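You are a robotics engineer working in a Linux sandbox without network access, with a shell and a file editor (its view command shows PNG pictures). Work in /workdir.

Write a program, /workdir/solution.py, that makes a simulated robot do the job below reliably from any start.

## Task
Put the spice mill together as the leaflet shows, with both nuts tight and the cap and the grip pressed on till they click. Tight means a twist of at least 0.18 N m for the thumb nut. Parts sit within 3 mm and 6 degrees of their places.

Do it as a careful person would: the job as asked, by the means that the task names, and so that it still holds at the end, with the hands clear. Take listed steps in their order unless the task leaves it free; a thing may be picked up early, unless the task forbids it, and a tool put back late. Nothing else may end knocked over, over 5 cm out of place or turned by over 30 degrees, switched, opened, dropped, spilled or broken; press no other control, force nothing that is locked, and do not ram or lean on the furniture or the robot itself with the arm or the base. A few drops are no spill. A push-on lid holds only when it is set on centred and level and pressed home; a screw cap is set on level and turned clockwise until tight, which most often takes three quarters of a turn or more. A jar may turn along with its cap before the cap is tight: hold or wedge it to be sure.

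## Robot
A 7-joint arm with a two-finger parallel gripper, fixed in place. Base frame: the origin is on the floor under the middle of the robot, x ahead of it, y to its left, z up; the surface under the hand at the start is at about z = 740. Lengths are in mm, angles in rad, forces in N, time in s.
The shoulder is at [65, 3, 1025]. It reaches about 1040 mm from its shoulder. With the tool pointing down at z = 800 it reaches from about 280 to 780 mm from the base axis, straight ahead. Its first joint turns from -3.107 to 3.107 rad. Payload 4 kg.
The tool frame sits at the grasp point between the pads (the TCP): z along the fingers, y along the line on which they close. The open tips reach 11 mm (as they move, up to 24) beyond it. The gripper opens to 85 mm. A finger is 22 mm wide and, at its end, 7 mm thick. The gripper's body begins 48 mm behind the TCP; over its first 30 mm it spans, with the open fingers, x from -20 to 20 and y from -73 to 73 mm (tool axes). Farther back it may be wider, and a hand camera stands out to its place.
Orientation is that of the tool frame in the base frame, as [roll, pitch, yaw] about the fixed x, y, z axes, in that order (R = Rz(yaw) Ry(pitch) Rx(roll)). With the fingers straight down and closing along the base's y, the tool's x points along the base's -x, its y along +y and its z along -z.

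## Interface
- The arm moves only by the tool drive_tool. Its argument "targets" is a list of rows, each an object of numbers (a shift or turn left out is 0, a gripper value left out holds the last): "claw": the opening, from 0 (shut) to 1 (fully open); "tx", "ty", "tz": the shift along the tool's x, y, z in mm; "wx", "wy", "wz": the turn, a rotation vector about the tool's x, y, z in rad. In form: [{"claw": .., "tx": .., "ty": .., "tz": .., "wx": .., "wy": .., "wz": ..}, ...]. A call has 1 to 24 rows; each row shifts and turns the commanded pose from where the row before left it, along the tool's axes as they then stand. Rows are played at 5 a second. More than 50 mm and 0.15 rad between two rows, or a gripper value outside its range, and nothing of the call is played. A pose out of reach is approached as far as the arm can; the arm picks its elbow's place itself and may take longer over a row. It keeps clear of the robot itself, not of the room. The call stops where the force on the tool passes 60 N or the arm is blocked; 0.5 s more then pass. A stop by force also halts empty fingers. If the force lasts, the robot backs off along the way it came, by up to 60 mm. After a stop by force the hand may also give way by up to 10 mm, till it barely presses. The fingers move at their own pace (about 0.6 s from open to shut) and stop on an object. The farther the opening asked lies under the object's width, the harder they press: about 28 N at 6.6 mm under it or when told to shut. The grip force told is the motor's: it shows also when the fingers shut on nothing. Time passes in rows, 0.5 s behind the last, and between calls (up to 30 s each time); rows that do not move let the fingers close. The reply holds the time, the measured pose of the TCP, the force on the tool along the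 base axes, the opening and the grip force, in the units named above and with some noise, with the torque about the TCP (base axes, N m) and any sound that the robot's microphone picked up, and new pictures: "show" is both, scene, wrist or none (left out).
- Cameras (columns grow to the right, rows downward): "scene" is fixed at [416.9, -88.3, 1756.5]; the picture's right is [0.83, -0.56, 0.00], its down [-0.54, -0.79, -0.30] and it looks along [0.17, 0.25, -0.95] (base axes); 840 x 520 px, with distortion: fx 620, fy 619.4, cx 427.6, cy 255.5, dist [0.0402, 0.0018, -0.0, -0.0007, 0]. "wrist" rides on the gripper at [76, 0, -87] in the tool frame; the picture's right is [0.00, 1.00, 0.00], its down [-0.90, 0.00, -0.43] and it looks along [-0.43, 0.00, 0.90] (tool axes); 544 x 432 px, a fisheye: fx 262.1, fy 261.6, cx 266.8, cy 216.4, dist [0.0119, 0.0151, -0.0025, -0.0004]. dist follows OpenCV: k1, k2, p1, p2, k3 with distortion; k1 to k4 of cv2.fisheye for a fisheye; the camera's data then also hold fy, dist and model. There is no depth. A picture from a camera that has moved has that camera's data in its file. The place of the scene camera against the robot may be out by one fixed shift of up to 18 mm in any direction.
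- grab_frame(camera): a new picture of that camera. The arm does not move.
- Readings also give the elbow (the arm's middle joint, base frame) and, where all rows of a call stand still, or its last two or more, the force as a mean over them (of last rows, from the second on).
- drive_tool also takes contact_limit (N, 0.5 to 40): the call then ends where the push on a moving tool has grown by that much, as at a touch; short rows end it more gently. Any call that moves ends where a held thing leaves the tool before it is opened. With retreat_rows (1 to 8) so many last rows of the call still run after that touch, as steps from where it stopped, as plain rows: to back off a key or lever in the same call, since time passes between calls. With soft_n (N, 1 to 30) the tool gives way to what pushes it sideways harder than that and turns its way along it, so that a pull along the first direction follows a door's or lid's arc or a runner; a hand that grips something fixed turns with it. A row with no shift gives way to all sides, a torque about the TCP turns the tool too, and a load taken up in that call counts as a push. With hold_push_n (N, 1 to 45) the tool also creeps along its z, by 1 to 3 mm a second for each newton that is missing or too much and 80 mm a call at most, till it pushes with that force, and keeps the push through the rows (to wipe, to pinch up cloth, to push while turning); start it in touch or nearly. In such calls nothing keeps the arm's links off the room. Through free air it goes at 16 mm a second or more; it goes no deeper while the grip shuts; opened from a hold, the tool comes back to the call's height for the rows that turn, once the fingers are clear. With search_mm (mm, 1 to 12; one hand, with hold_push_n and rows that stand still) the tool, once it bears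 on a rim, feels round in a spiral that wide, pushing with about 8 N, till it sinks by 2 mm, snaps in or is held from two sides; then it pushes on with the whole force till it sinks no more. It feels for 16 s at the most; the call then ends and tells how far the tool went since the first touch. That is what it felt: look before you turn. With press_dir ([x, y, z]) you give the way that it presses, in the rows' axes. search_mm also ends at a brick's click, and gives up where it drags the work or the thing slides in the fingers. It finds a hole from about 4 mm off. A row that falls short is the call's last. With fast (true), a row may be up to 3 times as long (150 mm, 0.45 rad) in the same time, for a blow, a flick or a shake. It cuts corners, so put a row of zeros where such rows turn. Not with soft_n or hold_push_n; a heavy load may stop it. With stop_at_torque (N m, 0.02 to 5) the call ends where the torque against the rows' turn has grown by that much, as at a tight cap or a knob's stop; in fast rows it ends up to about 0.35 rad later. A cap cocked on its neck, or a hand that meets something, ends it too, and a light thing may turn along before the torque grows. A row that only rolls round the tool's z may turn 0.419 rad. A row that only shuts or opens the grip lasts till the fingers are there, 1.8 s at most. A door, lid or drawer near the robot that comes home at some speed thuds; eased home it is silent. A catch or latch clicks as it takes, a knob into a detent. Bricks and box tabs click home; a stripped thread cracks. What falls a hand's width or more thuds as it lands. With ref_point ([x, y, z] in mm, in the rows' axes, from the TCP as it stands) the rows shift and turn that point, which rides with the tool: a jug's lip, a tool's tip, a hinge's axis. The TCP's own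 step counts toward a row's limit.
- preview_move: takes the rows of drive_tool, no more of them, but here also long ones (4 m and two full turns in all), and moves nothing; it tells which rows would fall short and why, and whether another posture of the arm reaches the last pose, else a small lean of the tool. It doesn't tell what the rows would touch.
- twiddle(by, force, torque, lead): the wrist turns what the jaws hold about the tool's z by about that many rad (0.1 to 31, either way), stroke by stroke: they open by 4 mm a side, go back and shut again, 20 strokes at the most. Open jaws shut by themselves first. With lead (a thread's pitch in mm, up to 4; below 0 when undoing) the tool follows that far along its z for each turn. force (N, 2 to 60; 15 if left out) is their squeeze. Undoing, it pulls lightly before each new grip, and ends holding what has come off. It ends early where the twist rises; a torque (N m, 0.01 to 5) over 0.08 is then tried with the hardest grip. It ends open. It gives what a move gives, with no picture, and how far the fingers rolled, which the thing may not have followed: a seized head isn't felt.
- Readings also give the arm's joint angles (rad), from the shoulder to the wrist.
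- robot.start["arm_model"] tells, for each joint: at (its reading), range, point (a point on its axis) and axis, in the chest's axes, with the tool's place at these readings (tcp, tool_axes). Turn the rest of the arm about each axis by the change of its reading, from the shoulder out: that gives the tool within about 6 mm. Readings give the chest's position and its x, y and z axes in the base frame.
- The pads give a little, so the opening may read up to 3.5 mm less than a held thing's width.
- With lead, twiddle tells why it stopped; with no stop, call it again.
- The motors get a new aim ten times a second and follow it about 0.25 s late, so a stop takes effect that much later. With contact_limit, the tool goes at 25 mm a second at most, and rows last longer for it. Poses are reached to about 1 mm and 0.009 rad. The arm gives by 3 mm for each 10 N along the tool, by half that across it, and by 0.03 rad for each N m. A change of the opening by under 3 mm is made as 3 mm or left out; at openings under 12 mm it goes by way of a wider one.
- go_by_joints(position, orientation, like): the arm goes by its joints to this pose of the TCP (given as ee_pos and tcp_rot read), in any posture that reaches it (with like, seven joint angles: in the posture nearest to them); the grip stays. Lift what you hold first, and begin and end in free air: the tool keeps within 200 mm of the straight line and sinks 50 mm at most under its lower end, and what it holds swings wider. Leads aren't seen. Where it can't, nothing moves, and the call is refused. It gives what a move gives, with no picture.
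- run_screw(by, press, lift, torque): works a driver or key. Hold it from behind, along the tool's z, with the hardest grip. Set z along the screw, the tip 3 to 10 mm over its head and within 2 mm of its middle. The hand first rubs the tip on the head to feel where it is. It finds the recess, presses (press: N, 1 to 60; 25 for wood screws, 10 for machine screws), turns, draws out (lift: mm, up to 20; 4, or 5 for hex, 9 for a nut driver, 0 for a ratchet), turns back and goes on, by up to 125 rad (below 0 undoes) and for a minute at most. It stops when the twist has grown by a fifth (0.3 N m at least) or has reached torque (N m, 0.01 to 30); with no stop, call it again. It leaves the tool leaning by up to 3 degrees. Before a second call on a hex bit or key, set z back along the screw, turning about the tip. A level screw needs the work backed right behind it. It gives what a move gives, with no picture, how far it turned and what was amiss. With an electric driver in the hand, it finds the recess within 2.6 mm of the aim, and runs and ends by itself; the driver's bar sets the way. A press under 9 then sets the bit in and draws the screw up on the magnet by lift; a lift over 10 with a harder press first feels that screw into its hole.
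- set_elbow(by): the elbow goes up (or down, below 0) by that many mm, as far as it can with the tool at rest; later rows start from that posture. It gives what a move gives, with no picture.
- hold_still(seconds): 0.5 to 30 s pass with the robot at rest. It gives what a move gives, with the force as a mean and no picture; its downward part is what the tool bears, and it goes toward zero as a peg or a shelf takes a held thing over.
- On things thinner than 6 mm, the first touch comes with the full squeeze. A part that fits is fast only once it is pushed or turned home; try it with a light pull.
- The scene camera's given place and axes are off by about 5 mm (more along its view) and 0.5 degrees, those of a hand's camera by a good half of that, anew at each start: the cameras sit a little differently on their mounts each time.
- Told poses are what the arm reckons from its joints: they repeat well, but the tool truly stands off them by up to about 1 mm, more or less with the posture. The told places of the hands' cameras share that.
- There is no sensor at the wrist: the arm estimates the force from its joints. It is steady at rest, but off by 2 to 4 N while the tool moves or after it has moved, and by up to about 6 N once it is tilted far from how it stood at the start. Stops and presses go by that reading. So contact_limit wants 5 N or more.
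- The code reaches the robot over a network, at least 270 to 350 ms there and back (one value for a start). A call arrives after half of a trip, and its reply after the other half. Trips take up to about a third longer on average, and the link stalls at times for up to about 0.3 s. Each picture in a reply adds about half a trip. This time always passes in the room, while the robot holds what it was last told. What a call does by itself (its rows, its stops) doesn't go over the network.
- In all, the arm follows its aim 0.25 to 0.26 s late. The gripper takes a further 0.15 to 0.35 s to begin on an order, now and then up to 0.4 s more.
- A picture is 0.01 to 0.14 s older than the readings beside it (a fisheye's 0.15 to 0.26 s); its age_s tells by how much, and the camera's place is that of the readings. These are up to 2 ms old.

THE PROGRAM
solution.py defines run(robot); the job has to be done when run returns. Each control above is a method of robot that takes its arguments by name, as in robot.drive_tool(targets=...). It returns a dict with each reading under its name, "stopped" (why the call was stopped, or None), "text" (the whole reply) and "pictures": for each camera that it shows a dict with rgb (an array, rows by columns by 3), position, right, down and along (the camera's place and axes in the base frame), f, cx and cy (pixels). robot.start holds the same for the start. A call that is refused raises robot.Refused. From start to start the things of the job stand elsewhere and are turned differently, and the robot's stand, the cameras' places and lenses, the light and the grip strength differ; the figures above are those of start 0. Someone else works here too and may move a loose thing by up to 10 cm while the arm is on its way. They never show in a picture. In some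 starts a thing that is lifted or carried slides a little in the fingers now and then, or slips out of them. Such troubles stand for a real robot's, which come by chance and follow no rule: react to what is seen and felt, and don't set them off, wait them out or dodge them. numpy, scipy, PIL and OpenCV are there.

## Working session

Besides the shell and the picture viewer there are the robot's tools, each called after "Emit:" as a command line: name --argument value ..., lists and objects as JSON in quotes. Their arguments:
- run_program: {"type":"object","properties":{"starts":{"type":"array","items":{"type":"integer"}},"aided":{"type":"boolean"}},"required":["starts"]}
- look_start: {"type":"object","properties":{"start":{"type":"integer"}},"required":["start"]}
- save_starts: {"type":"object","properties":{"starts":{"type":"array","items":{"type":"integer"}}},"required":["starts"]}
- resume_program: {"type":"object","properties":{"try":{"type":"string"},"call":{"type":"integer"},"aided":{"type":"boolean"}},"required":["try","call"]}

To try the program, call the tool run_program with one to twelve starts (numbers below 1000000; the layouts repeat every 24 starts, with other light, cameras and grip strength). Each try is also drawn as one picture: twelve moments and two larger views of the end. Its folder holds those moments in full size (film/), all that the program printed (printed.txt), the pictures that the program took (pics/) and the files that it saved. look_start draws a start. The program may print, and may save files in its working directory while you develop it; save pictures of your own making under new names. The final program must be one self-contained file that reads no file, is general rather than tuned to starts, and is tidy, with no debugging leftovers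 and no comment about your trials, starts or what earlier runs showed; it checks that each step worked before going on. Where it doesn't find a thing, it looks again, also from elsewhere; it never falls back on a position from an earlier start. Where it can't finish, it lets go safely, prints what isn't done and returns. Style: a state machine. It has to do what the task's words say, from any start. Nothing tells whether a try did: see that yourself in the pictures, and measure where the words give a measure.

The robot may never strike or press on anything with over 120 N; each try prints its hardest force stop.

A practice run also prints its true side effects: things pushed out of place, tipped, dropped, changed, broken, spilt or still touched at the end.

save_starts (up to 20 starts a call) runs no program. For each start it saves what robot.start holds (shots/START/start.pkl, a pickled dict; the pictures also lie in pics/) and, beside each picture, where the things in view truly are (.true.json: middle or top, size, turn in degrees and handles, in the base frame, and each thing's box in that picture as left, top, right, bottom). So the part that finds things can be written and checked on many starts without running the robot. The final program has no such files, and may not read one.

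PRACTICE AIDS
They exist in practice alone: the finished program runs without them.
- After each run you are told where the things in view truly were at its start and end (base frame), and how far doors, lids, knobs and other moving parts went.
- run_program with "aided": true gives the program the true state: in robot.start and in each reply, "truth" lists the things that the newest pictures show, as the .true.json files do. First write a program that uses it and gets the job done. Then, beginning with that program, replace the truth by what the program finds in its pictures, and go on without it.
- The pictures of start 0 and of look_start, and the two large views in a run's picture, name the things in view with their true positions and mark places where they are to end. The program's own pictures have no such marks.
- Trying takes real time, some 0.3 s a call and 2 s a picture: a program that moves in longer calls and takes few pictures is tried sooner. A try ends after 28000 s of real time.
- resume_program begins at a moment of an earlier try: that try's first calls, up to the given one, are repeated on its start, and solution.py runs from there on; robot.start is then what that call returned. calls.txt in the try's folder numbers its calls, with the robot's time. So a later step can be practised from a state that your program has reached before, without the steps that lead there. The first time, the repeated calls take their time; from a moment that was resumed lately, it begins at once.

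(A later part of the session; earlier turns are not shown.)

```bash
cd /workdir/dev; wc -l *.py | tail -60; cat job.py
```

```text
   873 job.py
    63 lib.py
    13 mk.py
    12 mont.py
    11 ov.py
   130 parts.py
    10 show.py
   397 sight.py
   389 sight_old.py
    15 st1.py
    18 st2.py
    11 t1.py
    24 t10.py
    10 t11.py
    11 t12.py
    27 t13.py
    10 t14.py
    15 t15.py
    16 t16.py
    19 t17.py
     4 t18.py
    20 t19.py
    30 t2.py
    20 t20.py
     9 t21.py
    13 t22.py
    10 t23.py
    22 t24.py
    16 t25.py
    18 t26.py
    23 t27.py
    13 t28.py
    10 t29.py
    12 t3.py
    15 t30.py
    20 t31.py
    12 t32.py
    13 t33.py
    10 t34.py
    18 t35.py
    15 t36.py
    12 t37.py
    36 t38.py
    22 t39.py
     6 t4.py
     7 t40.py
    18 t41.py
     7 t42.py
    27 t43.py
    12 t44.py
    21 t45.py
    21 t46.py
     6 t5.py
     5 t6.py
    13 t7.py
    22 t8.py
    17 t9.py
    10 why.py
    11 zoom.py
  5365 total


# ---------------------------------------------------------------- the job

# A step of the leaflet: the part, its seat on the body, the length of its straight way in, how far above the seat
# it stops until it is screwed or pressed home, the part that guides it, and the point of that part which it meets.
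Step = collections.namedtuple('Step', 'name kind seat way_in proud guide mouth', defaults=(0, 'body', None))
SPINDLE_TIP = (0, 0, 112)
CAP_TOP = 182.7
STEPS = [
    Step('body', 'body', None, 0),
    Step('spice catcher', 'drawer', (0, -3, 13.8), 52),
    Step('deck', 'deck', (0, 0, 69.8), 34),
    Step('grinding ring', 'ring', (0, 0, 71.8), 10, 0, 'deck', (0, 0, 12)),
    Step('spindle', 'spindle', (0, 0, 56), 36),
    Step('hopper', 'hopper', (0, 0, 91.8), 85, 0, 'spindle', SPINDLE_TIP),
    Step('first thumb nut', 'nut', (-STUD, 0, 95.7), 8, 6),
    Step('second thumb nut', 'nut', (STUD, 0, 95.7), 8, 6),
    Step('hopper cover', 'cover', (0, 0, 135.8), 41, 0, 'spindle', SPINDLE_TIP),
    Step('red collar', 'collar', (0, 0, 145.8), 31, 0, 'spindle', SPINDLE_TIP),
    Step('crank arm', 'arm', (0, 0, 155.8), 21, 0, 'spindle', SPINDLE_TIP),
    Step('spindle cap', 'cap', (0, 0, 165.7), 11, 3, 'spindle', SPINDLE_TIP),
    Step('crank grip', 'grip', (CRANK, 0, 165.7), 13, 6, 'arm', (CRANK + 0.4, 0, 22)),
]
SEARCH_ORDER = ['body', 'deck', 'hopper', 'drawer', 'ring', 'cover', 'arm', 'spindle', 'grip', 'nut', 'collar', 'cap']
STEEPEST = {'body': 0.0, 'nut': 0.0, 'cap': 0.31, 'grip': 0.31, 'spindle': 0.9}
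# How a part is pushed in: the force, how far past its seat the tool aims, and how short of the seat is near enough.
PUSHES = {'drawer': (7, 0, 2), 'nut': (7, 3, 6), 'cap': (9, 3.5, 2), 'grip': (7, 0, 4)}
# The crank hangs down by its play on the square, and gives way so easily that a grip which misses the pin
# holds the tool back by little more than this.
CRANK_DROOP, PIN_MISSED = 0.044, 0.85
# A nut that is held wider than this is held on the crests of its knurl, and would roll off them.
KNURL_CRESTS, KNURL_PITCH = 24.8, math.pi / 6
# How far beside its stud or pin a part is set, try by try, until it goes on.
NUDGES = [(0, 0, 0), (0, -0.8, 0), (0, 0.8, 0), (-0.8, 0, 0), (0.8, 0, 0)]
# How a fallen part is let go to right it: its tilt, and its height above the table.
RIGHTINGS = [(0, 0), (0, 6), (0.3, 6), (1.42, 10), (math.pi / 2, 6), (math.pi / 2, 14)]
TIGHT, TIGHTEN_TO = 0.18, 0.3
SURE = 0.38
MOST_SETBACKS, MOST_PICKS = 12, 16


class State(enum.Enum):
    ORIENT = enum.auto()
    SURVEY = enum.auto()
    CALIBRATE = enum.auto()
    LOCATE = enum.auto()
    EXAMINE = enum.auto()
    PICK = enum.auto()
    SET_DOWN = enum.auto()
    AIM = enum.auto()
    INSERT = enum.auto()
    THREAD = enum.auto()
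    SCREW = enum.auto()
    PRESS = enum.auto()
    PINCH = enum.auto()
    CHECK = enum.auto()
    FIND_MILL = enum.auto()
    RECOVER = enum.auto()
    GIVE_UP = enum.auto()
    FINISH = enum.auto()
    DONE = enum.auto()


FASTENING = {'cap': State.PRESS, 'grip': State.PINCH}


class Job:
    """The state machine. Each state is the method of the same name, which returns the next state."""

    def __init__(self, robot):
        self.robot, self.arm, self.bench = robot, Arm(robot), Bench()
        self.state, self.failed, self.calibrated = State.ORIENT, None, False
        self.setbacks, self.picks, self.misses = (collections.Counter() for _ in range(3))
        self.last_seen, self.origin = None, None
        self.part, self.plan, self.held, self.staging = None, None, None, False
        self.place, self.seat, self.views, self.square = None, None, [], 0.0
        self.tight, self.mill_lost = False, False

    def run(self):
        while self.state is not State.DONE:
            trace(self)
            try:
                self.state = getattr(self, self.state.name.lower())()
            except (Setback, self.robot.Refused, ValueError) as setback:
                print(f'{self.step.name}: {setback}')
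                trace('SETBACK', setback, __import__('traceback').format_exc() if isinstance(setback, ValueError) else '')
                self.setbacks[self.step] += 1
                self.failed = self.state
                self.state = State.RECOVER if self.setbacks[self.step] <= MOST_SETBACKS else State.GIVE_UP

    # ------------------------------------------------------------ what is known

    @property
    def step(self):
        return STEPS[min(len(self.bench.mill), len(STEPS) - 1)]

    @property
    def body(self):
        return self.bench.mill[0].pose

    @property
    def way(self):
        """The direction in which the step's part goes in."""
        return self.body.R[:, 1] if self.step.kind == 'drawer' else -UP

    @property
    def lift(self):
        """How high the step's part is raised off the table; the spindle stands in a socket."""
        return 38 if self.step.kind == 'spindle' else 28

    @property
    def clicked(self):
        """Whether the step's part has snapped on; the cap pops when it comes off again."""
        heard = self.arm.heard
        return heard['snap'] > (0 if self.step.kind == 'grip' else heard['pop'])

    @property
    def fast(self):
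        """Whether the step's part has been fastened, if it needs to be."""
        return {'nut': self.tight, 'cap': self.clicked, 'grip': self.clicked}.get(self.step.kind, True)

    def missing(self):
        wanted = collections.Counter(step.kind for step in STEPS)
        wanted.subtract(t.kind for t in self.bench.things())
        return [kind for kind in SEARCH_ORDER for _ in range(wanted[kind])]

    def load(self, tool=None):
        return Thing(self.step.kind, (tool or self.arm.pose) @ self.held)

    def holding(self):
        return self.held is not None and self.arm.reading['opening'] > self.plan.grasp.hold.width - 5

    def insist_on_load(self):
        if not self.holding():
            raise Setback('it has slipped out of the fingers')

    # ------------------------------------------------------------ moving about

    def travel(self, goal, **options):
        """Go to a pose over whatever stands in between; a load is kept as low as it can be."""
        arm, bench = self.arm, self.bench
        points = bench.points()
        bulks = [(hand_shape(85 if self.held is None else arm.opening), Pose())]
        if self.held is not None:
            shape = SHAPES[self.step.kind]
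            bulks.append((Boxes(shape.lo, shape.hi), self.held))

        def raised(pose, z):
            return arm.drawn_in(pose.shifted(UP * (z - pose.p[2])))

        def clear_height(pose, lowest):
            return next((z for z in lowest + np.arange(0, 300, 12)
                         if all(bench.room(bulk, raised(pose, z) @ place, points) > 11 for bulk, place in bulks)),
                        lowest + 300)

        line = [arm.aim] + arm.path([arm.aim, raised(goal, arm.aim.p[2])], 22)
        ends = arm.aim.p[2], goal.p[2]
        z = np.array([clear_height(pose, max(ends) if self.held is None else min(ends)) for pose in line])
        z[0], z[-1] = max(z[0], ends[0]), max(z[-1], ends[1])
        z = np.max([z, np.r_[z[1:], z[-1]], np.r_[z[0], z[:-1]]], axis=0)
        z = np.minimum(np.maximum.accumulate(z), np.maximum.accumulate(z[::-1])[::-1])
        if self.held is None:
            line, z = [line[0], line[-1]], [z.max()] * 2
        corners = [arm.aim] + [raised(pose, height) for pose, height in zip(line, z)] + [goal]
        arm.run([arm.drawn_in(pose) for pose in arm.path(corners, 45 if self.held is None else 25)], **options)

    def look_from(self, pose):
        self.travel(pose, opening=85 if self.held is None else None, still=2, show='wrist')
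        return self.arm.view()

    def vantage(self, target, distances, towards, roll=0.0):
        """A picture of a target from the first of the given distances and leans that is in reach and has room."""
        arm, points = self.arm, self.bench.points()
        poses = [arm.viewpoint(target, distance, np.cross(toward, UP), roll)
                 for distance in distances for toward in towards]
        clear = (p for p in poses if arm.reaches(p) and self.bench.room(hand_shape(85), p, points) > 19)
        pose = next(clear, None)
        return pose and self.look_from(pose)

    def overview(self, place):
        """A picture from well above a place on the table."""
        arm = self.arm
        out = level(arm.azimuth(place))
        target = np.array([*place[:2], TABLE]) - 70 * out
        return (self.vantage(target, (285, 320, 360), [lean * out for lean in (0.44, 0.2, 0.0, 0.6)])
                or self.look_from(arm.drawn_in(arm.viewpoint(target, 380, np.zeros(3), 0.0))))

    def release(self):
        """Let go of the part and draw the hand back for a picture."""
        arm = self.arm
        self.part, self.held = self.load(), None
        self.bench.loose.insert(0, self.part)
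        self.last_seen = self.part.middle
        arm.grip(self.plan.opening)
        arm.go(backed_off(arm.aim, 45), step=15, still=2, show='wrist')

    def depth_in_mill(self, part):
        """How far a part has to be drawn back along its way in to be clear of the mill."""
        if self.place is None:
            return 0.0
        off = part.pose.p - (self.body @ self.place).p
        return max(off @ self.way + self.step.way_in + 13, 0.0) * (np.linalg.norm(np.cross(off, self.way)) < 15)

    def withdraw(self):
        arm, depth = self.arm, self.depth_in_mill(self.load())
        if depth:
            arm.follow(arm.path([arm.aim, arm.aim.shifted(-self.way * depth)], 5))

    def draw_back(self):
        """Take the hand, and the part if it still holds it, out of where it has stopped."""
        arm = self.arm
        slipped = 'left the tool' in (arm.reading.get('stopped') or '')
        arm.follow([], still=2)
        if self.holding() and not slipped:
            self.withdraw()
        else:
            if self.held is not None:
                self.last_seen, self.held = arm.pose.p, None
            if self.plan and arm.opening < self.plan.opening:
                arm.grip(self.plan.opening)
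            arm.follow(arm.path([arm.aim, arm.drawn_in(backed_off(arm.aim, 40))], 10), still=1)
        self.untwist()

    def untwist(self):
        arm = self.arm
        if arm.twisted:
            arm.rise(TABLE + 290)
            arm.straighten(arm.azimuth(arm.aim.p))

    def put_back(self):
        """Change the plan to laying the part down as it is held, on a free spot or else where it came from."""
        arm, bench, load = self.arm, self.bench, self.load()
        goals = [resting(load.kind, turn(UP * (arm.azimuth(p) - arm.azimuth(load.middle))) @ load.pose.R, p, p[2]).pose
                 for p in self.staging_spots(load) if load.kind != 'spindle']
        free = (goal for goal in goals if arm.reaches(goal @ self.held.inv())
                and hand_shape(round(self.plan.opening)).gap((self.held @ goal.inv())(bench.points())) > 10)
        self.plan, self.staging = self.plan._replace(goal=next(free, self.origin)), True
        return State.SET_DOWN

    # ------------------------------------------------------------ states

    def orient(self):
        """Find the trays with either camera and take an elbow-up posture between them."""
        arm, bench = self.arm, self.bench
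        views = [View(self.robot.start['pictures']['scene']), arm.view()]
        for aside in (0.0, -0.9, 0.9, 0.0):
            for kind, view in itertools.product(('teal tray', 'blue tray'), views):
                found = Bench().search(view, kind, rests(kind), arm.shoulder, 880)
                if found and found.match > (bench.trays[kind].match if kind in bench.trays else 0.2):
                    bench.trays[kind] = found
            trace('trays', [(t.pose.p, t.match) for t in bench.trays.values()])
            if len(bench.trays) == 2:
                arm.straighten(arm.azimuth(bench.frame.p))
                return State.SURVEY
            arm.straighten(aside)
            views = [View(self.robot.grab_frame(camera='scene')['pictures']['scene']),
                     self.look_from(arm.posed(arm.aim.p + 150 * level(aside), np.cross(0.4 * level(aside), UP), 0.0))]
        raise Setback('the trays are not in sight')

    def survey(self):
        """Look over the table until every part that is still loose has been seen."""
        bench = self.bench
        teal, blue = bench.trays['teal tray'], bench.trays['blue tray']
        further = list(bench.frame([[x, y, 0] for x in (-250, -20) for y in (-480, -240, 0, 240, 480)]))
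        if self.calibrated:
            further.sort(key=lambda p: np.linalg.norm(p - self.last_seen))
            rounds = [[p] for p in [self.last_seen] + further]
        else:
            further.sort(key=lambda p: np.linalg.norm(p - blue.pose.p))
            rounds = [[teal.pose.p, bench.frame.p, blue.pose.p]] + [[p] for p in further[1:]]
        leads = []
        for number, spots in enumerate(rounds):
            views = [self.overview(p) for p in spots]
            self.views += views * (not self.calibrated)
            if len(views) > 1:
                for old, view in ((teal, views[0]), (blue, views[2])):
                    bench.trays[old.kind] = bench.search(view, old.kind, rests(old.kind), old.middle, 80) or old
            for kind in self.missing():
                ways = rests(kind) if self.calibrated else rests(kind)[:2 if kind == 'grip' else 1]
                fits = [bench.search(view, kind, ways, view.place.p, 280) for view in views]
                best = max(filter(None, fits), key=lambda t: t.match, default=None)
                trace('search', kind, best and (best.middle, best.match, best.pose.tilt))
                if best and best.match > SURE + 0.12 * len(bench.false_leads):
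                    bench.loose.insert(0 if self.calibrated else len(bench.loose), best)
                elif best and best.match > 0.2 and kind == self.step.kind and self.calibrated:
                    leads.append(best)
            wanted = [kind for kind in self.missing() if kind == self.step.kind or number < 3]
            if not wanted:
< truncated lines 351-654 >
...p - placed.pose.p, found.match)
        if found.match < SURE:
            raise Setback('it is not where it was put')
        bench.mill.append(found)
        return State.LOCATE

    def aim(self):
        """Bring the part beside its seat and measure both in one picture."""
        bench, step = self.bench, self.step
        aside = UP * 12 if step.kind == 'drawer' else self.body.R[:, 1] * -50
        hover = (self.body @ self.place).shifted(aside - self.way * (step.way_in + 12))
        view = self.look_from(hover @ self.held.inv())
        self.see_load(view)
        self.see_mill(view, self.load(view.tool))
        *sideways, sunk = self.held.p - self.plan.grasp.held.p
        if step.kind == 'nut' and (self.held.tilt < math.pi - 0.06 or math.hypot(*sideways) > 2.5 or sunk < -4):
            raise Setback('it has shifted in the fingers')
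        self.seat = self.body @ self.place
        if step.guide != 'body':
            self.see_guide(view)
        return State.INSERT

    def see_guide(self, view):
        """Move the seat to where the part that guides the step's part really stands; the crank may have turned."""
        bench, step = self.bench, self.step
        guide = next(t for t in bench.mill if t.kind == step.guide)
        hiders = bench.things(but=guide) + [self.load(view.tool)]
        slack = (0.4, 0.4, 0.3, 0.015, 0.015, 0.01) if step.guide == 'spindle' else (1, 1, 0.3, 0.005, 0.005, 0.05)
        turned = [guide.at(guide.pose.turned(UP * a)) for a in spread(-math.pi, math.pi, 0.07) if step.guide == 'arm']
        seeds = [guide] + sorted(turned, key=lambda t: -slide(view, t, 2)[0])[:3]
        found = max((fit([view], seed, slack, hiders, pivot=guide.pose.p) for seed in seeds), key=lambda t: t.match)
        trace('guide', self.body.inv()(found.pose(step.mouth)), math.degrees(found.pose.yaw - self.body.yaw), found.match)
        if found.match > 0.25:
            bench.mill[bench.mill.index(guide)] = found
            self.seat = self.seat.shifted((found.pose(step.mouth) - self.seat.p) * (1, 1, 0))

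    def insert(self):
        """Bring the part to the mouth of its way in, push it in and let go."""
        arm, step, way = self.arm, self.step, self.way
        aside = UP * (step.kind == 'drawer') + self.body.R @ NUDGES[self.misses[step] % len(NUDGES)]
        tool = self.seat.shifted(aside - way * step.proud) @ self.held.inv()
        left = step.way_in - step.proud
        if arm.feel(tool.shifted(-way * (left + 12)), 9, 10) > 8 or not arm.approach(tool, way, (left + 7, left + 2)):
            raise Setback('something is in its way')
        if step.kind in ('hopper', 'spindle'):
            arm.approach(tool, way, (15,))
        short = self.push_in(tool)
        if step.kind == 'grip' and short > PIN_MISSED:
            return self.aim_again('it does not find its pin')
        if step.kind == 'nut':
            return State.THREAD
        if step.kind == 'arm':
            self.turn_crank()
        if step.kind == 'grip' and arm.heard['pop']:
            self.push_in(arm.aim.shifted(way * 7))
        self.release()
        if step.kind == 'grip' and not self.is_ready(self.bench.fit_askew([arm.view()], self.part)):
            raise Setback('it has not slid down its pin')
        return FASTENING.get(step.kind, State.CHECK)

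    def push_in(self, tool):
        """Feel along the way in towards a pose of the tool, and round for the hole where the part bears on a rim;
        tells how far short it ends."""
        arm, way, left = self.arm, self.way, math.inf
        force, beyond, enough = PUSHES.get(self.step.kind, (9, 3.5, 3.5))
        for tries in itertools.count():
            before, left = left, arm.feel(tool.shifted(way * beyond), force, 2.0, beyond + enough) - beyond
            trace('in', left, self.body.inv()(self.load().pose.p), arm.reading['ft_force'], arm.reading['stopped'])
            self.insist_on_load()
            if left < enough:
                return left
            if tries == 3 or before - left < 1.5 or self.step.kind == 'drawer':
                raise Setback('it does not go in')
            self.feel_round()
            rest = (tool.p - arm.aim.p) @ way
            if rest < enough:
                return rest
            tool = arm.aim.shifted(way * rest)

    def aim_again(self, trouble):
        """Lift the part off the stud or pin that it has missed, for a try a little to one side."""
        self.arm.go(self.arm.aim.shifted(UP * 10), step=5, still=2)
        self.misses[self.step] += 1
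        if self.misses[self.step] % len(NUDGES) == 0:
            raise Setback(trouble)
        return State.AIM

    def feel_round(self):
        arm = self.arm
        way = (arm.aim.R.T @ self.way).tolist()
        arm.call('drive_tool', targets=[STILL] * 3, hold_push_n=7, search_mm=4, press_dir=way)
        trace('search', arm.reading['text'][arm.reading['text'].find('the tool went'):], self.body.inv()(self.load().pose.p))

    def turn_crank(self):
        """Turn the arm to where the leaflet shows it, and a little beyond first, for the play on the square."""
        arm, hub = self.arm, self.load().pose.p
        off = wrap(self.body.yaw - self.load().pose.yaw)
        if abs(off) > 0.03:
            start = arm.aim.shifted(UP * 0.5)
            angles = np.r_[np.linspace(0, off + math.copysign(0.14, off), 12), off]
            arm.run([start.turned(UP * a, hub) for a in angles], still=1)
        self.seat = upright(self.seat.p, self.body.yaw)

    def thread(self):
        """Turn the nut on by the wrist, and make sure by a light pull that it has taken the thread."""
        arm = self.arm
        arm.call('drive_tool', targets=[{'wz': 0.25}] * 4, hold_push_n=6, ref_point=self.held.p.tolist())
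        height = arm.pose.p[2]
        for rise in [6.0] + [1.5] * 6:
            arm.go(arm.aim.shifted(UP * rise), step=1.6, still=3)
            trace('pull', arm.reading['mean force'], arm.pose.p[2] - height)
            self.insist_on_load()
            if arm.reading['mean force'][2] < -5.5:
                arm.go(arm.aim.shifted(-UP * 2.5))
                return State.SCREW
            if arm.pose.p[2] > height + 2.5:
                break
        return self.aim_again('it does not take the thread')

    def screw(self):
        """Run the nut down its stud until the twist is well above what counts as tight."""
        arm, twist, slips = self.arm, 0.0, 0
        for _ in range(7):
            arm.call('twiddle', by=31, force=15, torque=TIGHTEN_TO, lead=1.0)
            trace('twiddle', arm.reading['text'][arm.reading['text'].find('fingers rolled'):], self.body.inv()(self.load().pose.p))
            stopped = arm.reading['stopped'] or ''
            slipped = re.search(r'at about ([\d.]+) N m', stopped)
            slips += bool(slipped)
            twist = max(twist, float(slipped[1]) if slipped else TIGHTEN_TO * ('torque' in stopped))
            if twist > 1.4 * TIGHT or slips == 3 or stopped and not slipped:
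                break
        self.tight = twist > TIGHT
        arm.unwind()
        self.release()
        return State.CHECK

    def press(self):
        """Press the cap down with the shut fingertips until it clicks."""
        arm = self.arm
        cap = next(t for t in self.bench.mill + [Thing('cap', self.seat)] if t.kind == 'cap')
        top = self.body((0, 0, CAP_TOP)) * UP + cap.pose.p * (1, 1, 0)
        tool = arm.posed(top + UP * tip_reach(0), np.zeros(3), arm.lean_and_roll(arm.aim)[1])
        self.travel(tool.shifted(UP * 40))
        arm.go(tool.shifted(UP * 20), opening=0, still=5)
        if not arm.approach(tool, -UP, (12,)):
            raise Setback('something is in the way of the fingers')
        arm.feel(tool.shifted(-UP * 4), 7, 1.5, 20)
        trace('touch', arm.pose.p[2] - tool.p[2], arm.reading['ft_force'], arm.heard)
        for force in (20, 30, 40):
            if not self.clicked:
                arm.call('drive_tool', targets=[STILL] * 10, hold_push_n=force)
                trace('press', force, arm.pose.p - tool.p, arm.reading['mean force'], arm.heard)
        arm.go(arm.aim.shifted(UP * 25), step=6, still=2)
        arm.go(tool.shifted(UP * 35), opening=60, still=4, show='wrist')
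        return State.FINISH if cap in self.bench.mill else State.CHECK

    def pinch(self):
        """Squeeze the grip onto the crank from the side, since a push from above would lever the cap off."""
        arm, bench, opening = self.arm, self.bench, 70
        middle, points = self.seat((0, 0, 11.5)), bench.points()
        approaches = [level(arm.azimuth(middle) + side * a) for a in (0.8, 1.0, 0.6, 1.2, 0.4) for side in (1, -1)]
        tools = [Pose(middle - 10 * z, np.array([np.cross(y, z), y, z]).T) for z in approaches for y in (UP, -UP)]
        tools = [tool for tool in tools if abs(arm.lean_and_roll(tool)[1]) < math.pi / 2
                 and all(arm.reaches(p) and bench.room(hand_shape(opening), p, points) > 5
                         for p in (tool, backed_off(tool, 35), backed_off(tool, 70)))]
        if not tools:
            raise Setback('there is no room to pinch it')
        tool = tools[0]
        self.travel(backed_off(tool, 70), opening=opening, still=2)
        trace('side', arm.lean_and_roll(tool), arm.reading['joint angles'], arm.reading['elbow'], turn_of(arm.pose.R @ tool.R.T))
        if not arm.approach(tool, tool.R[:, 2], (35, 8, 0)):
            raise Setback('something is in the way of the fingers')
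        for squeezed in (52, 0):
            arm.grip(squeezed)
        arm.run([], still=3)
        trace('pinched', arm.reading['opening'], arm.reading['grip_force'], arm.reading['ft_force'], arm.pose.p - tool.p, arm.heard)
        arm.grip(opening)
        arm.go(backed_off(tool, 45), step=12, still=2)
        return State.CHECK

    def check(self):
        """See whether the part sits in its place, sticks on its way there, or is gone."""
        bench, step = self.bench, self.step
        seated = Thing(step.kind, self.seat)
        view = None
        if step.kind == 'drawer':
            view = self.vantage(seated.pose((0, -35, 20)), (180, 210, 240), [a * self.way for a in (0.85, 0.7)])
        if step.kind == 'grip':
            view = self.vantage(seated.middle, (170, 200, 240), [a * self.body.R[:, 1] for a in (0, 0.2)])
        view = view or self.arm.view()
        bench.forget(self.part)
        self.see_mill(view, seated)
        seeds = [seated.at(self.seat.shifted(-self.way * out)) for out in range(0, step.way_in + 4, 3)]
        fits = [fit([view], seed, (0.8, 0.8, 0.8, 0.03, 0.03, 0.03), bench.mill) for seed in seeds]
        found = max(fits, key=lambda t: t.match + 0.05 * (t is fits[0]))
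        trace('check', self.body.inv()(found.pose.p), math.degrees(found.pose.tilt), math.degrees(found.pose.yaw - self.body.yaw), found.match, [t.match for t in fits[:6]])
        if step.proud and self.fast and (found.match < 0.45 or step.kind != 'nut'):
            return self.accept(seated)
        if found.match > SURE and self.is_home(found):
            return self.accept(found)
        bench.loose.insert(0, found if found.match > SURE else seated)
        self.last_seen = self.seat.p
        raise Setback('it is not home')

    def is_ready(self, part):
        """Whether a part sits straight on its pin, so that it can be pressed home; a loose crank hangs lower."""
        *aside, rise = part.pose.p - self.seat.p
        return math.hypot(*aside, max(rise, 0)) < 6 and rise > -9 and part.pose.tilt < 0.2

    def is_home(self, part):
        off = part.pose.p - self.seat.p
        askew = abs(wrap(part.pose.yaw - self.seat.yaw, math.pi)) * (part.kind in ('drawer', 'deck', 'hopper'))
        return (self.fast and np.linalg.norm(off) < 5 and -off @ self.way < (4 if part.kind == 'arm' else 3)
                and part.pose.tilt < 0.11 and askew < 0.06)

    def accept(self, part):
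        """Count a part to the mill and go on to the next step."""
        bench = self.bench
        if part.kind != 'spindle':
            droop = Pose(UP * 0.3, turn(Y * CRANK_DROOP)) if part.kind == 'arm' else Pose()
            part = part.at(upright([*part.pose.p[:2], self.seat.p[2]], part.pose.yaw) @ droop)
        bench.mill.append(part)
        cap_is_off = part.kind == 'grip' and self.arm.heard['pop']
        self.place, self.seat, self.tight, self.arm.heard = None, None, False, collections.Counter()
        return State.PRESS if cap_is_off else self.next_step()

    def next_step(self):
        return State.LOCATE if len(self.bench.mill) < len(STEPS) else State.FINISH

    def recover(self):
        """Draw back from whatever went wrong and choose where to go on."""
        bench, step = self.bench, self.step
        self.draw_back()
        if self.holding() and self.setbacks[step] % 2 == 0 and step.kind != 'spindle':
            return self.put_back()
        if self.holding() and self.staging:
            return State.SET_DOWN
        if self.mill_lost:
            return State.FIND_MILL
        if self.holding():
            return State.AIM
        if len(bench.mill) == len(STEPS):
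            return State.PRESS if self.failed is State.PRESS else State.FINISH
        if self.failed in (State.INSERT, State.THREAD, State.SCREW, State.PRESS, State.PINCH):
            return State.CHECK
        return State.ORIENT if len(bench.trays) < 2 else State.LOCATE if self.calibrated else State.SURVEY

    def give_up(self):
        """Put down what is held, take the hand clear and tell what is not done."""
        arm = self.arm
        with contextlib.suppress(Setback, self.robot.Refused, ValueError):
            self.draw_back()
            if self.holding():
                self.put_back()
                self.set_down()
        with contextlib.suppress(self.robot.Refused):
            if self.holding():
                arm.follow(arm.path([arm.aim, arm.aim.shifted(-UP * 250)], 11), contact_limit=8)
                arm.grip(self.plan.opening)
            arm.rise(TABLE + 290)
        left = [step.name for step in STEPS[len(self.bench.mill):]]
        print('Not done:', ', '.join(left) or ('spindle cap' if self.failed is State.PRESS else 'the last look'))
        return State.DONE

    def finish(self):
        """Take the hand well clear and look the whole mill over."""
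        bench, amiss = self.bench, []
        view = self.overview(self.body.p)
        self.see_mill(view)
        for step, part in zip(STEPS, bench.mill):
            others = bench.things(but=part)
            found = fit([view], part, (1.5, 1.5, 0.5, 0.02, 0.02, 0.03), others)
            trace('last', step.kind, share_shown(view, part, others), found.match)
            if share_shown(view, part, others) > 0.5 and found.match < 0.25:
                amiss.append(step.name)
        print('Not seen in place at the end: ' + ', '.join(amiss) if amiss else 'The mill is put together.')
        return State.DONE


def run(robot):
    Job(robot).run()
```

```bash
cd /workdir/dev; sed -n 278,590p job.py
```

```text
                    bench.trays[old.kind] = bench.search(view, old.kind, rests(old.kind), old.middle, 80) or old
            for kind in self.missing():
                ways = rests(kind) if self.calibrated else rests(kind)[:2 if kind == 'grip' else 1]
                fits = [bench.search(view, kind, ways, view.place.p, 280) for view in views]
                best = max(filter(None, fits), key=lambda t: t.match, default=None)
                trace('search', kind, best and (best.middle, best.match, best.pose.tilt))
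                if best and best.match > SURE + 0.12 * len(bench.false_leads):
                    bench.loose.insert(0 if self.calibrated else len(bench.loose), best)
                elif best and best.match > 0.2 and kind == self.step.kind and self.calibrated:
                    leads.append(best)
            wanted = [kind for kind in self.missing() if kind == self.step.kind or number < 3]
            if not wanted:
                return State.LOCATE if self.calibrated else State.CALIBRATE
        if not leads:
            raise Setback('it is nowhere in sight')
        bench.loose.insert(0, max(leads, key=lambda t: t.match))
        return State.LOCATE

    def calibrate(self):
        """Look at the body from all sides, to tell its front from its back and to place the camera on its mount."""
        arm, bench = self.arm, self.bench
        body = next(t for t in bench.loose if t.kind == 'body')
        others, target = bench.things(but=body), body.pose((0, 0, 55))
        out = level(arm.azimuth(target))
        side = np.cross(UP, out)
        inward = body.pose.R[:, 1] * math.copysign(1, body.pose.R[:, 1] @ out)
        round_trip = [(-2.2, -0.3 * out), (-1.2, 0.3 * side), (0.0, 0.45 * out), (1.2, -0.3 * side), (2.2, 0.15 * out),
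                      (np.clip(wrap(heading(-inward) - heading(out)), -2.1, 2.1), 0.25 * inward)]
        views = [self.vantage(target, (195, 220, 250), [toward + extra * out for extra in (0, 0.15, 0.3, 0.5)], roll)
                 for roll, toward in sorted(round_trip, key=lambda stop: stop[0])]
        views = [view for view in views if view]
        arm.mount, found = fit_mount(views, body.at(upright([*body.pose.p[:2], TABLE], body.pose.yaw)), others)
        if not faces_right_way(views, found):
            arm.mount, found = fit_mount(views, found.at(found.pose.turned(UP * math.pi)), others)
        trace('mount', len(views), arm.mount.p, turn_of(arm.mount.R) * 1000, found.pose.p, math.degrees(found.pose.yaw), found.match)
        if found.match < SURE:
            bench.loose = others
            raise Setback('it is not where it was seen')
        for view in self.views:
            view.place = view.told @ arm.mount

        def view_of(thing):
            return min(self.views, key=lambda view: np.linalg.norm(view.place.p - thing.middle))

        def refit(thing):
            thing = resting(thing.kind, thing.pose.R, thing.middle, bench.floor_at(thing.middle))
            better = spot(view_of(thing), [thing], 8, keep=1)[0]
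            return better if better.match > 0.25 else thing

        bench.trays = {kind: fit_outline(view_of(t), t.at(upright([*t.pose.p[:2], TABLE], t.pose.yaw)))
                       for kind, t in bench.trays.items()}
        bench.loose = [found] + [refit(t) for t in others]
        bench.sockets = [Thing('socket', Pose(t.pose.p)) for t in bench.loose if t.kind == 'spindle']
        trace('bench', [(t.kind, t.middle, round(t.match, 2)) for t in [*bench.trays.values(), *bench.loose]])
        self.calibrated, self.views = True, []
        return State.LOCATE

    def workplaces(self, body):
        """Free places for the body within easy reach, its front towards the robot; the best first."""
        arm, bench = self.arm, self.bench
        footprint = Boxes([(-95, -55, 0), (-60, -135, 0)], [(95, 55, 200), (60, -55, 200)])
        rims = np.vstack([t.pose(t.shape.edge_points) for t in bench.trays.values()])
        parts = np.vstack([t.points for t in bench.things(but=body)])
        places = []
        for x, y, askew in itertools.product(range(-280, -60, 15), range(-120, 121, 15), (0, -0.3, 0.3)):
            p = bench.frame((x, y, 0))
            radius = np.linalg.norm((p - arm.shoulder)[:2])
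            places.append((abs(radius - 500) + 0.3 * abs(y) + 150 * abs(askew),
                           upright(p, arm.azimuth(p) - math.pi / 2 + askew)))
        free = ([pose] for _, pose in sorted(places, key=lambda place: place[0])
                if footprint.gap(pose.inv()(rims)) > 15 and footprint.gap(pose.inv()(parts), 40) > 35)
        return itertools.islice(free, 40)

    def staging_spots(self, part):
        """A few free spots near a part where it can be put down and taken up again."""
        bench = self.bench
        points = bench.points(but=part)[:, :2]
        spots = []
        for p in sorted(bench.grid(part.middle, 450, 25), key=lambda p: np.linalg.norm(p - part.middle)):
            x, y, _ = bench.frame.inv()(p)
            if (420 < np.linalg.norm((p - self.arm.shoulder)[:2]) < 620 and x > -310 and abs(y) < 400
                    and all(np.linalg.norm(p - q) > 90 for q in spots)
                    and np.linalg.norm(points - p[:2], axis=1).min() > part.shape.radius + 35):
                spots.append(p)
        return spots[:4]

    def staging_poses(self, part):
        """Sets of poses in which a part can be let go on a free spot, those that leave it nearest to upright first;
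        the last ones leave it as it lies, but turned more handily."""
        kind, spots = part.kind, self.staging_spots(part)
        spins = [turn(UP * k * math.pi / 12) for k in range(24)]
        stages = [([turn(Y * tilt) @ spin for spin in spins], drop) for tilt, drop in RIGHTINGS
                  if kind != 'spindle' and (tilt + 0.5 < part.pose.tilt or tilt == drop == 0)]
        if part.pose.tilt > 0.6:
            stages.append(([turn(-UP * heading(part.pose.R[:, 2])) @ part.pose.R], 0))
        for (turns, drop), p in itertools.product(stages, spots):
            out = self.arm.azimuth(p)
            if turns[0][2, 2] < 0.99:
                turns = [turn(UP * (out + aside)) @ R for aside in (-2.0, 2.0) for R in turns]
            elif REPEATS.get(kind) == 1:
                turns = [turn(UP * (out - math.pi / 2 + aside)) for aside in spread(-1.2, 1.2, 0.25)]
            yield [resting(kind, R, p, p[2] + drop).pose for R in turns]

    def choose_plan(self, part):
        """Plan to take a part straight to its seat, else to stand it up nearer, else to lay it down more handily."""
        kind = part.kind
        yaws = (self.square, self.square - math.copysign(math.pi / 2, self.square)) if kind == 'arm' else (0,)
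        for yaw in yaws * (kind != 'body'):
            seats = alike(kind, self.body @ upright(self.step.seat, yaw))
            plan = plan_move(self.arm, self.bench, part, seats, STEEPEST.get(kind, 0.6) + 0.02, HOLDS[kind])
            if plan:
                return plan, False
        for goals in self.workplaces(part) if kind == 'body' else self.staging_poses(part):
            holds = HOLDS[kind] + SPARE_HOLDS.get(kind, [])
            plan = plan_move(self.arm, self.bench, part, goals, 0.6 if kind == 'body' else 0.75, holds)
            if plan:
                return plan, True
        raise Setback('there is no way to take it')

    def locate(self):
        """Find the step's part exactly, from just above where the fingers will take it."""
        bench = self.bench
        if self.step.kind in self.missing():
            return State.SURVEY
        part = next(t for t in bench.loose if t.kind == self.step.kind)
        if part.kind == 'arm':
            self.read_square()
        if self.setbacks[self.step] or self.picks[self.step]:
            return State.EXAMINE
        self.last_seen = part.middle
        for _ in range(3):
            self.plan, self.staging = self.choose_plan(part)
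            view = self.look_from(backed_off(self.plan.grasp.tool, 55))
            bench.forget(part)
            found = spot(view, [part] + headings(view, part, 0.3), 12, bench.things())[0]
            if 0.6 < found.pose.tilt < 2.5:
                found = fit([view], found, (20, 20, 0.8, 0.1, 0.1, 0.5), bench.things())
            elif part.kind == 'spindle':
                found.pose = upright(found.pose.p, bench.trays['teal tray'].pose.yaw)
            trace('close', found.middle, found.middle - part.middle, math.degrees(found.pose.yaw), math.degrees(found.pose.tilt), found.match)
            if found.match < 0.45:
                raise Setback('it is not clearly where it was')
            bench.loose.insert(0, found)
            if np.linalg.norm(found.middle - part.middle) < 6:
                self.part = found
                return State.PICK
            part = found
        raise Setback('it does not stay in one place')

    def examine(self):
        """Look from three sides at a part that has fallen or been moved, and may lie askew on something."""
        bench = self.bench
        part = next(t for t in bench.loose if t.kind == self.step.kind)
        out, near = level(self.arm.azimuth(part.middle)), 150 + 0.5 * part.shape.radius
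        views = [self.vantage(part.middle, (near, near + 30, near + 70), [a * out for a in leans], roll)
                 for roll, leans in ((-1.5, (0, 0.25, 0.5, 0.8)), (0, (0, 0.2, 0.7, 0.9)), (1.5, (0, 0.25, 0.5, 0.8)))]
        views = [view for view in views if view] or [self.overview(part.middle)]
        bench.forget(part)
        others = bench.things()
        found = bench.fit_askew(views, part)
        trace('examined', len(views), found.middle, found.middle - part.middle, math.degrees(found.pose.yaw), math.degrees(found.pose.tilt), found.match)
        painted = ramp(np.mean([paint_match(view, found, others) for view in views]), 0, 0.5)
        novel = np.mean([share for view in views for share in bench.novelty(view, [found])])
        trace('novel', painted, novel)
        if found.match * painted * novel < SURE or any(found.overlaps(t) for t in others if t.kind == found.kind):
            bench.false_leads.append(part.middle)
            raise Setback('it is not where it seemed to be')
        if self.seat and self.is_home(found):
            return self.accept(found)
        self.part, self.last_seen = found, found.middle
        bench.loose.insert(0, found)
        if self.seat and found.kind in FASTENING and self.is_ready(found) and self.setbacks[self.step] % 3:
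            return FASTENING[found.kind]
        return State.PICK

    def pick(self):
        arm, bench, part = self.arm, self.bench, self.part
        self.picks[self.step] += 1
        if self.picks[self.step] > MOST_PICKS:
            return State.GIVE_UP
        self.plan, self.staging = self.choose_plan(part)
        grasp, opening, _ = self.plan
        trace('grasp', grasp.tool.p, arm.lean_and_roll(grasp.tool), opening, self.staging, arm.lean_and_roll(self.plan.goal @ grasp.held.inv()))
        bench.foiled.append(grasp.tool)
        self.travel(backed_off(grasp.tool, 45), opening=opening, still=1)
        if not arm.approach(grasp.tool, grasp.tool.R[:, 2], (8, 0)):
            raise Setback('something is in the way of the fingers')
        bench.forget(part)
        arm.grip(0)
        if part.kind == 'nut' and abs(part.pose.R[2, 2]) > 0.9 and arm.reading['opening'] > KNURL_CRESTS:
            arm.grip(opening)
            turned = grasp.tool.turned(UP * KNURL_PITCH / 2, part.middle)
            arm.go(arm.aim.turned(UP * KNURL_PITCH / 2, part.middle), still=1)
            arm.grip(0)
            grasp = grasp._replace(tool=turned)
        error = grasp.tool.R.T @ (grasp.tool.p - arm.pose.p) * (1, 0, 1)
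        trace('closed', error, arm.reading['opening'], arm.reading['grip_force'], arm.reading['ft_force'])
        if not -5 < arm.reading['opening'] - grasp.hold.width < 2.5:
            raise Setback('the fingers did not close on it')
        self.held, bench.false_leads, bench.foiled = grasp.held.shifted(error), [], []
        if self.depth_in_mill(part):
            if part.kind == 'nut':
                return State.SCREW
            self.withdraw()
        else:
            self.origin = part.pose
            arm.go(arm.drawn_in(arm.aim.shifted(UP * self.lift)), step=10)
        if self.staging:
            return State.SET_DOWN
        self.place = self.body.inv() @ self.plan.goal
        return State.AIM

    def see_load(self, view):
        """Measure how the part sits in the fingers. A small round part rides up a little as they squeeze it; a part
        that has slid has gone downwards or tipped."""
        self.insist_on_load()
        expected, y = self.load(view.tool), view.tool.R[:, 1]
        pinch = view.tool((0, 0, tip_reach(self.arm.opening) - self.plan.grasp.hold.depth))
        down = unit(y * y[2] - UP)
        axes = np.array([np.cross(y, down), y, down]).T
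        risen, play = ((0,), (1.0, 0.8, 0.12)) if self.step.kind in REPEATS else ((-0.6, -2, -4, -6), (0.5, 0.8, 1.2))

        def slid(pose, sunk=0.0, tipped=0.0, aside=(0, 0)):
            return pose.turned(y * tipped, pinch).shifted(axes @ (*aside, sunk))

        def refit(pose, slack=(*play, 0.008, 0.012, 0.008)):
            return fit([view], expected.at(pose), slack, axes=axes, pivot=pinch)

        def merit(thing):
            sideways, _, sunk = ((thing.pose @ expected.pose.inv())(pinch) - pinch) @ axes
            return thing.match - min(0.03 * sideways ** 2, 0.12) - 0.03 * (not -2.8 < sunk < 0.6)

        def beside(thing):
            tips = (-0.1, -0.05, 0.05, 0.1) if thing.kind in REPEATS else ()
            spins = np.arange(-6, 7) * 0.04 if thing.kind == 'hopper' else ()
            return ([slid(thing.pose, sunk) for sunk in (-1.5, 1.5)] + [slid(thing.pose, tipped=a) for a in tips]
                    + [thing.pose @ upright((0, 0, 0), a) for a in spins])

        seeds = ([slid(expected.pose, sunk) for sunk in (*risen, 1.5, 3, 5, 7.5)]
                 + [slid(expected.pose, aside=aside) for aside in ((-1.6, 0), (1.6, 0), (0, -1.3), (0, 1.3))])
        found = climb(max(map(refit, seeds), key=merit), beside, refit, merit, 0.04)
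        if merit(found) < 0.45:
            seeds = [slid(expected.pose, sunk, 0.08 * tips) for sunk in range(-9, 14, 3) for tips in range(-7, 8)]
            seeds = sorted(seeds, key=lambda pose: -slide(view, expected.at(pose), 2)[0])[:6]
            other = max((refit(pose, (2, 0.6, 1, 0.02, 0.08, 0.02)) for pose in seeds), key=merit)
            found = other if merit(other) > max(merit(found) + 0.05, 0.33) else found
        trace('load', view.tool.R.T @ (found.middle - expected.middle), view.tool.R.T @ turn_of(found.pose.R @ expected.pose.R.T), found.match)
        if found.match > 0.28:
            self.held = view.tool.inv() @ found.pose

    def read_square(self):
        """Look straight down on the spindle to see how its square is turned."""
        R = self.arm.posed(self.body.p, np.zeros(3), 0.0).R
        view = self.look_from(Pose(self.body((0, 0, 235)) - R @ LENS, R))
        collar = fit([view], self.bench.mill[-1], (2, 2, 0.1, 0.001, 0.001, 0.001), reaches=(10, 6, 3, 2))
        self.square = wrap(square_heading(view, collar.pose((0, 0, 17))) - self.body.yaw, math.pi / 2)
        trace('square', math.degrees(self.square), collar.match)

    def fit_body(self, view, mill, hiders):
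        return fit([view], mill[0], (3, 3, 0.2, 0.001, 0.001, 0.03), mill[1:] + hiders)

    def see_mill(self, view, *hiders):
        """Measure where the body stands, and move the parts on it along."""
        found = self.fit_body(view, self.bench.mill, list(hiders))
        trace('mill', found.pose.p, found.pose.p - self.body.p, math.degrees(found.pose.yaw - self.body.yaw), found.match)
        self.mill_lost = found.match < max(0.45 - 0.03 * self.setbacks[self.step], 0.3)
        if self.mill_lost:
            raise Setback('the mill is not clearly where it was')
        self.move_mill(found.pose)

    def move_mill(self, pose):
        if self.seat and np.linalg.norm(pose.p - self.body.p) > 3:
            self.seat = pose @ self.body.inv() @ self.seat
        self.bench.mill = self.bench.mill_moved(self.body, pose)

    def find_mill(self):
        """Look for the mill from well above, from one side after the other."""
        arm, bench = self.arm, self.bench
        top, target = bench.mill[2 if len(bench.mill) > 2 else 0], self.body((0, 0, 120))
        out = level(arm.azimuth(target))
        arm.rise(TABLE + 290)
        for roll in (0.0, -1.2, 1.2):
            view = self.vantage(target, (260, 290, 230), [lean * out for lean in (0.2, 0.0, 0.44)], roll)
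            if view:
                hiders = [self.load(view.tool)] if self.held is not None else []
                seeds = [t for x, y in itertools.product(range(-100, 101, 50), repeat=2)
                         for t in headings(view, top.at(top.pose.shifted((x, y, 0))), 0.8)]
                mills = [bench.mill] + [bench.mill_moved(top.pose, t.pose) for t in spot(view, seeds, 30, hiders)]
                found = max((self.fit_body(view, mill, hiders) for mill in mills), key=lambda t: t.match)
                trace('mill again', found.pose.p, found.pose.p - self.body.p, found.match)
                if found.match > SURE:
                    self.move_mill(found.pose)
                    self.mill_lost = False
                    return State.AIM if hiders else State.CHECK if self.seat else self.next_step()
        raise Setback('the mill cannot be made out')

    def set_down(self):
        """Put the part on the table: the body where the work is done, any other part to take it up anew."""
        arm, bench, kind = self.arm, self.bench, self.step.kind
        goal = self.plan.goal
        self.see_load(self.look_from(goal.shifted(UP * self.lift) @ self.held.inv()))
        tool = goal @ self.held.inv()
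        if not arm.reaches(tool):
            raise Setback('it has turned in the fingers')
        arm.go(tool.shifted(UP * 12), step=10, still=1)
        arm.feel(tool.shifted(-UP * 6), 8 if kind != 'body' else 12, 1.2, enough=8)
        trace('down', arm.pose.p[2] - tool.p[2], arm.reading['ft_force'])
        self.release()
        if kind != 'body':
            self.seat = None
            self.untwist()
            return State.FIND_MILL if self.mill_lost else State.LOCATE
        bench.forget(self.part)
```

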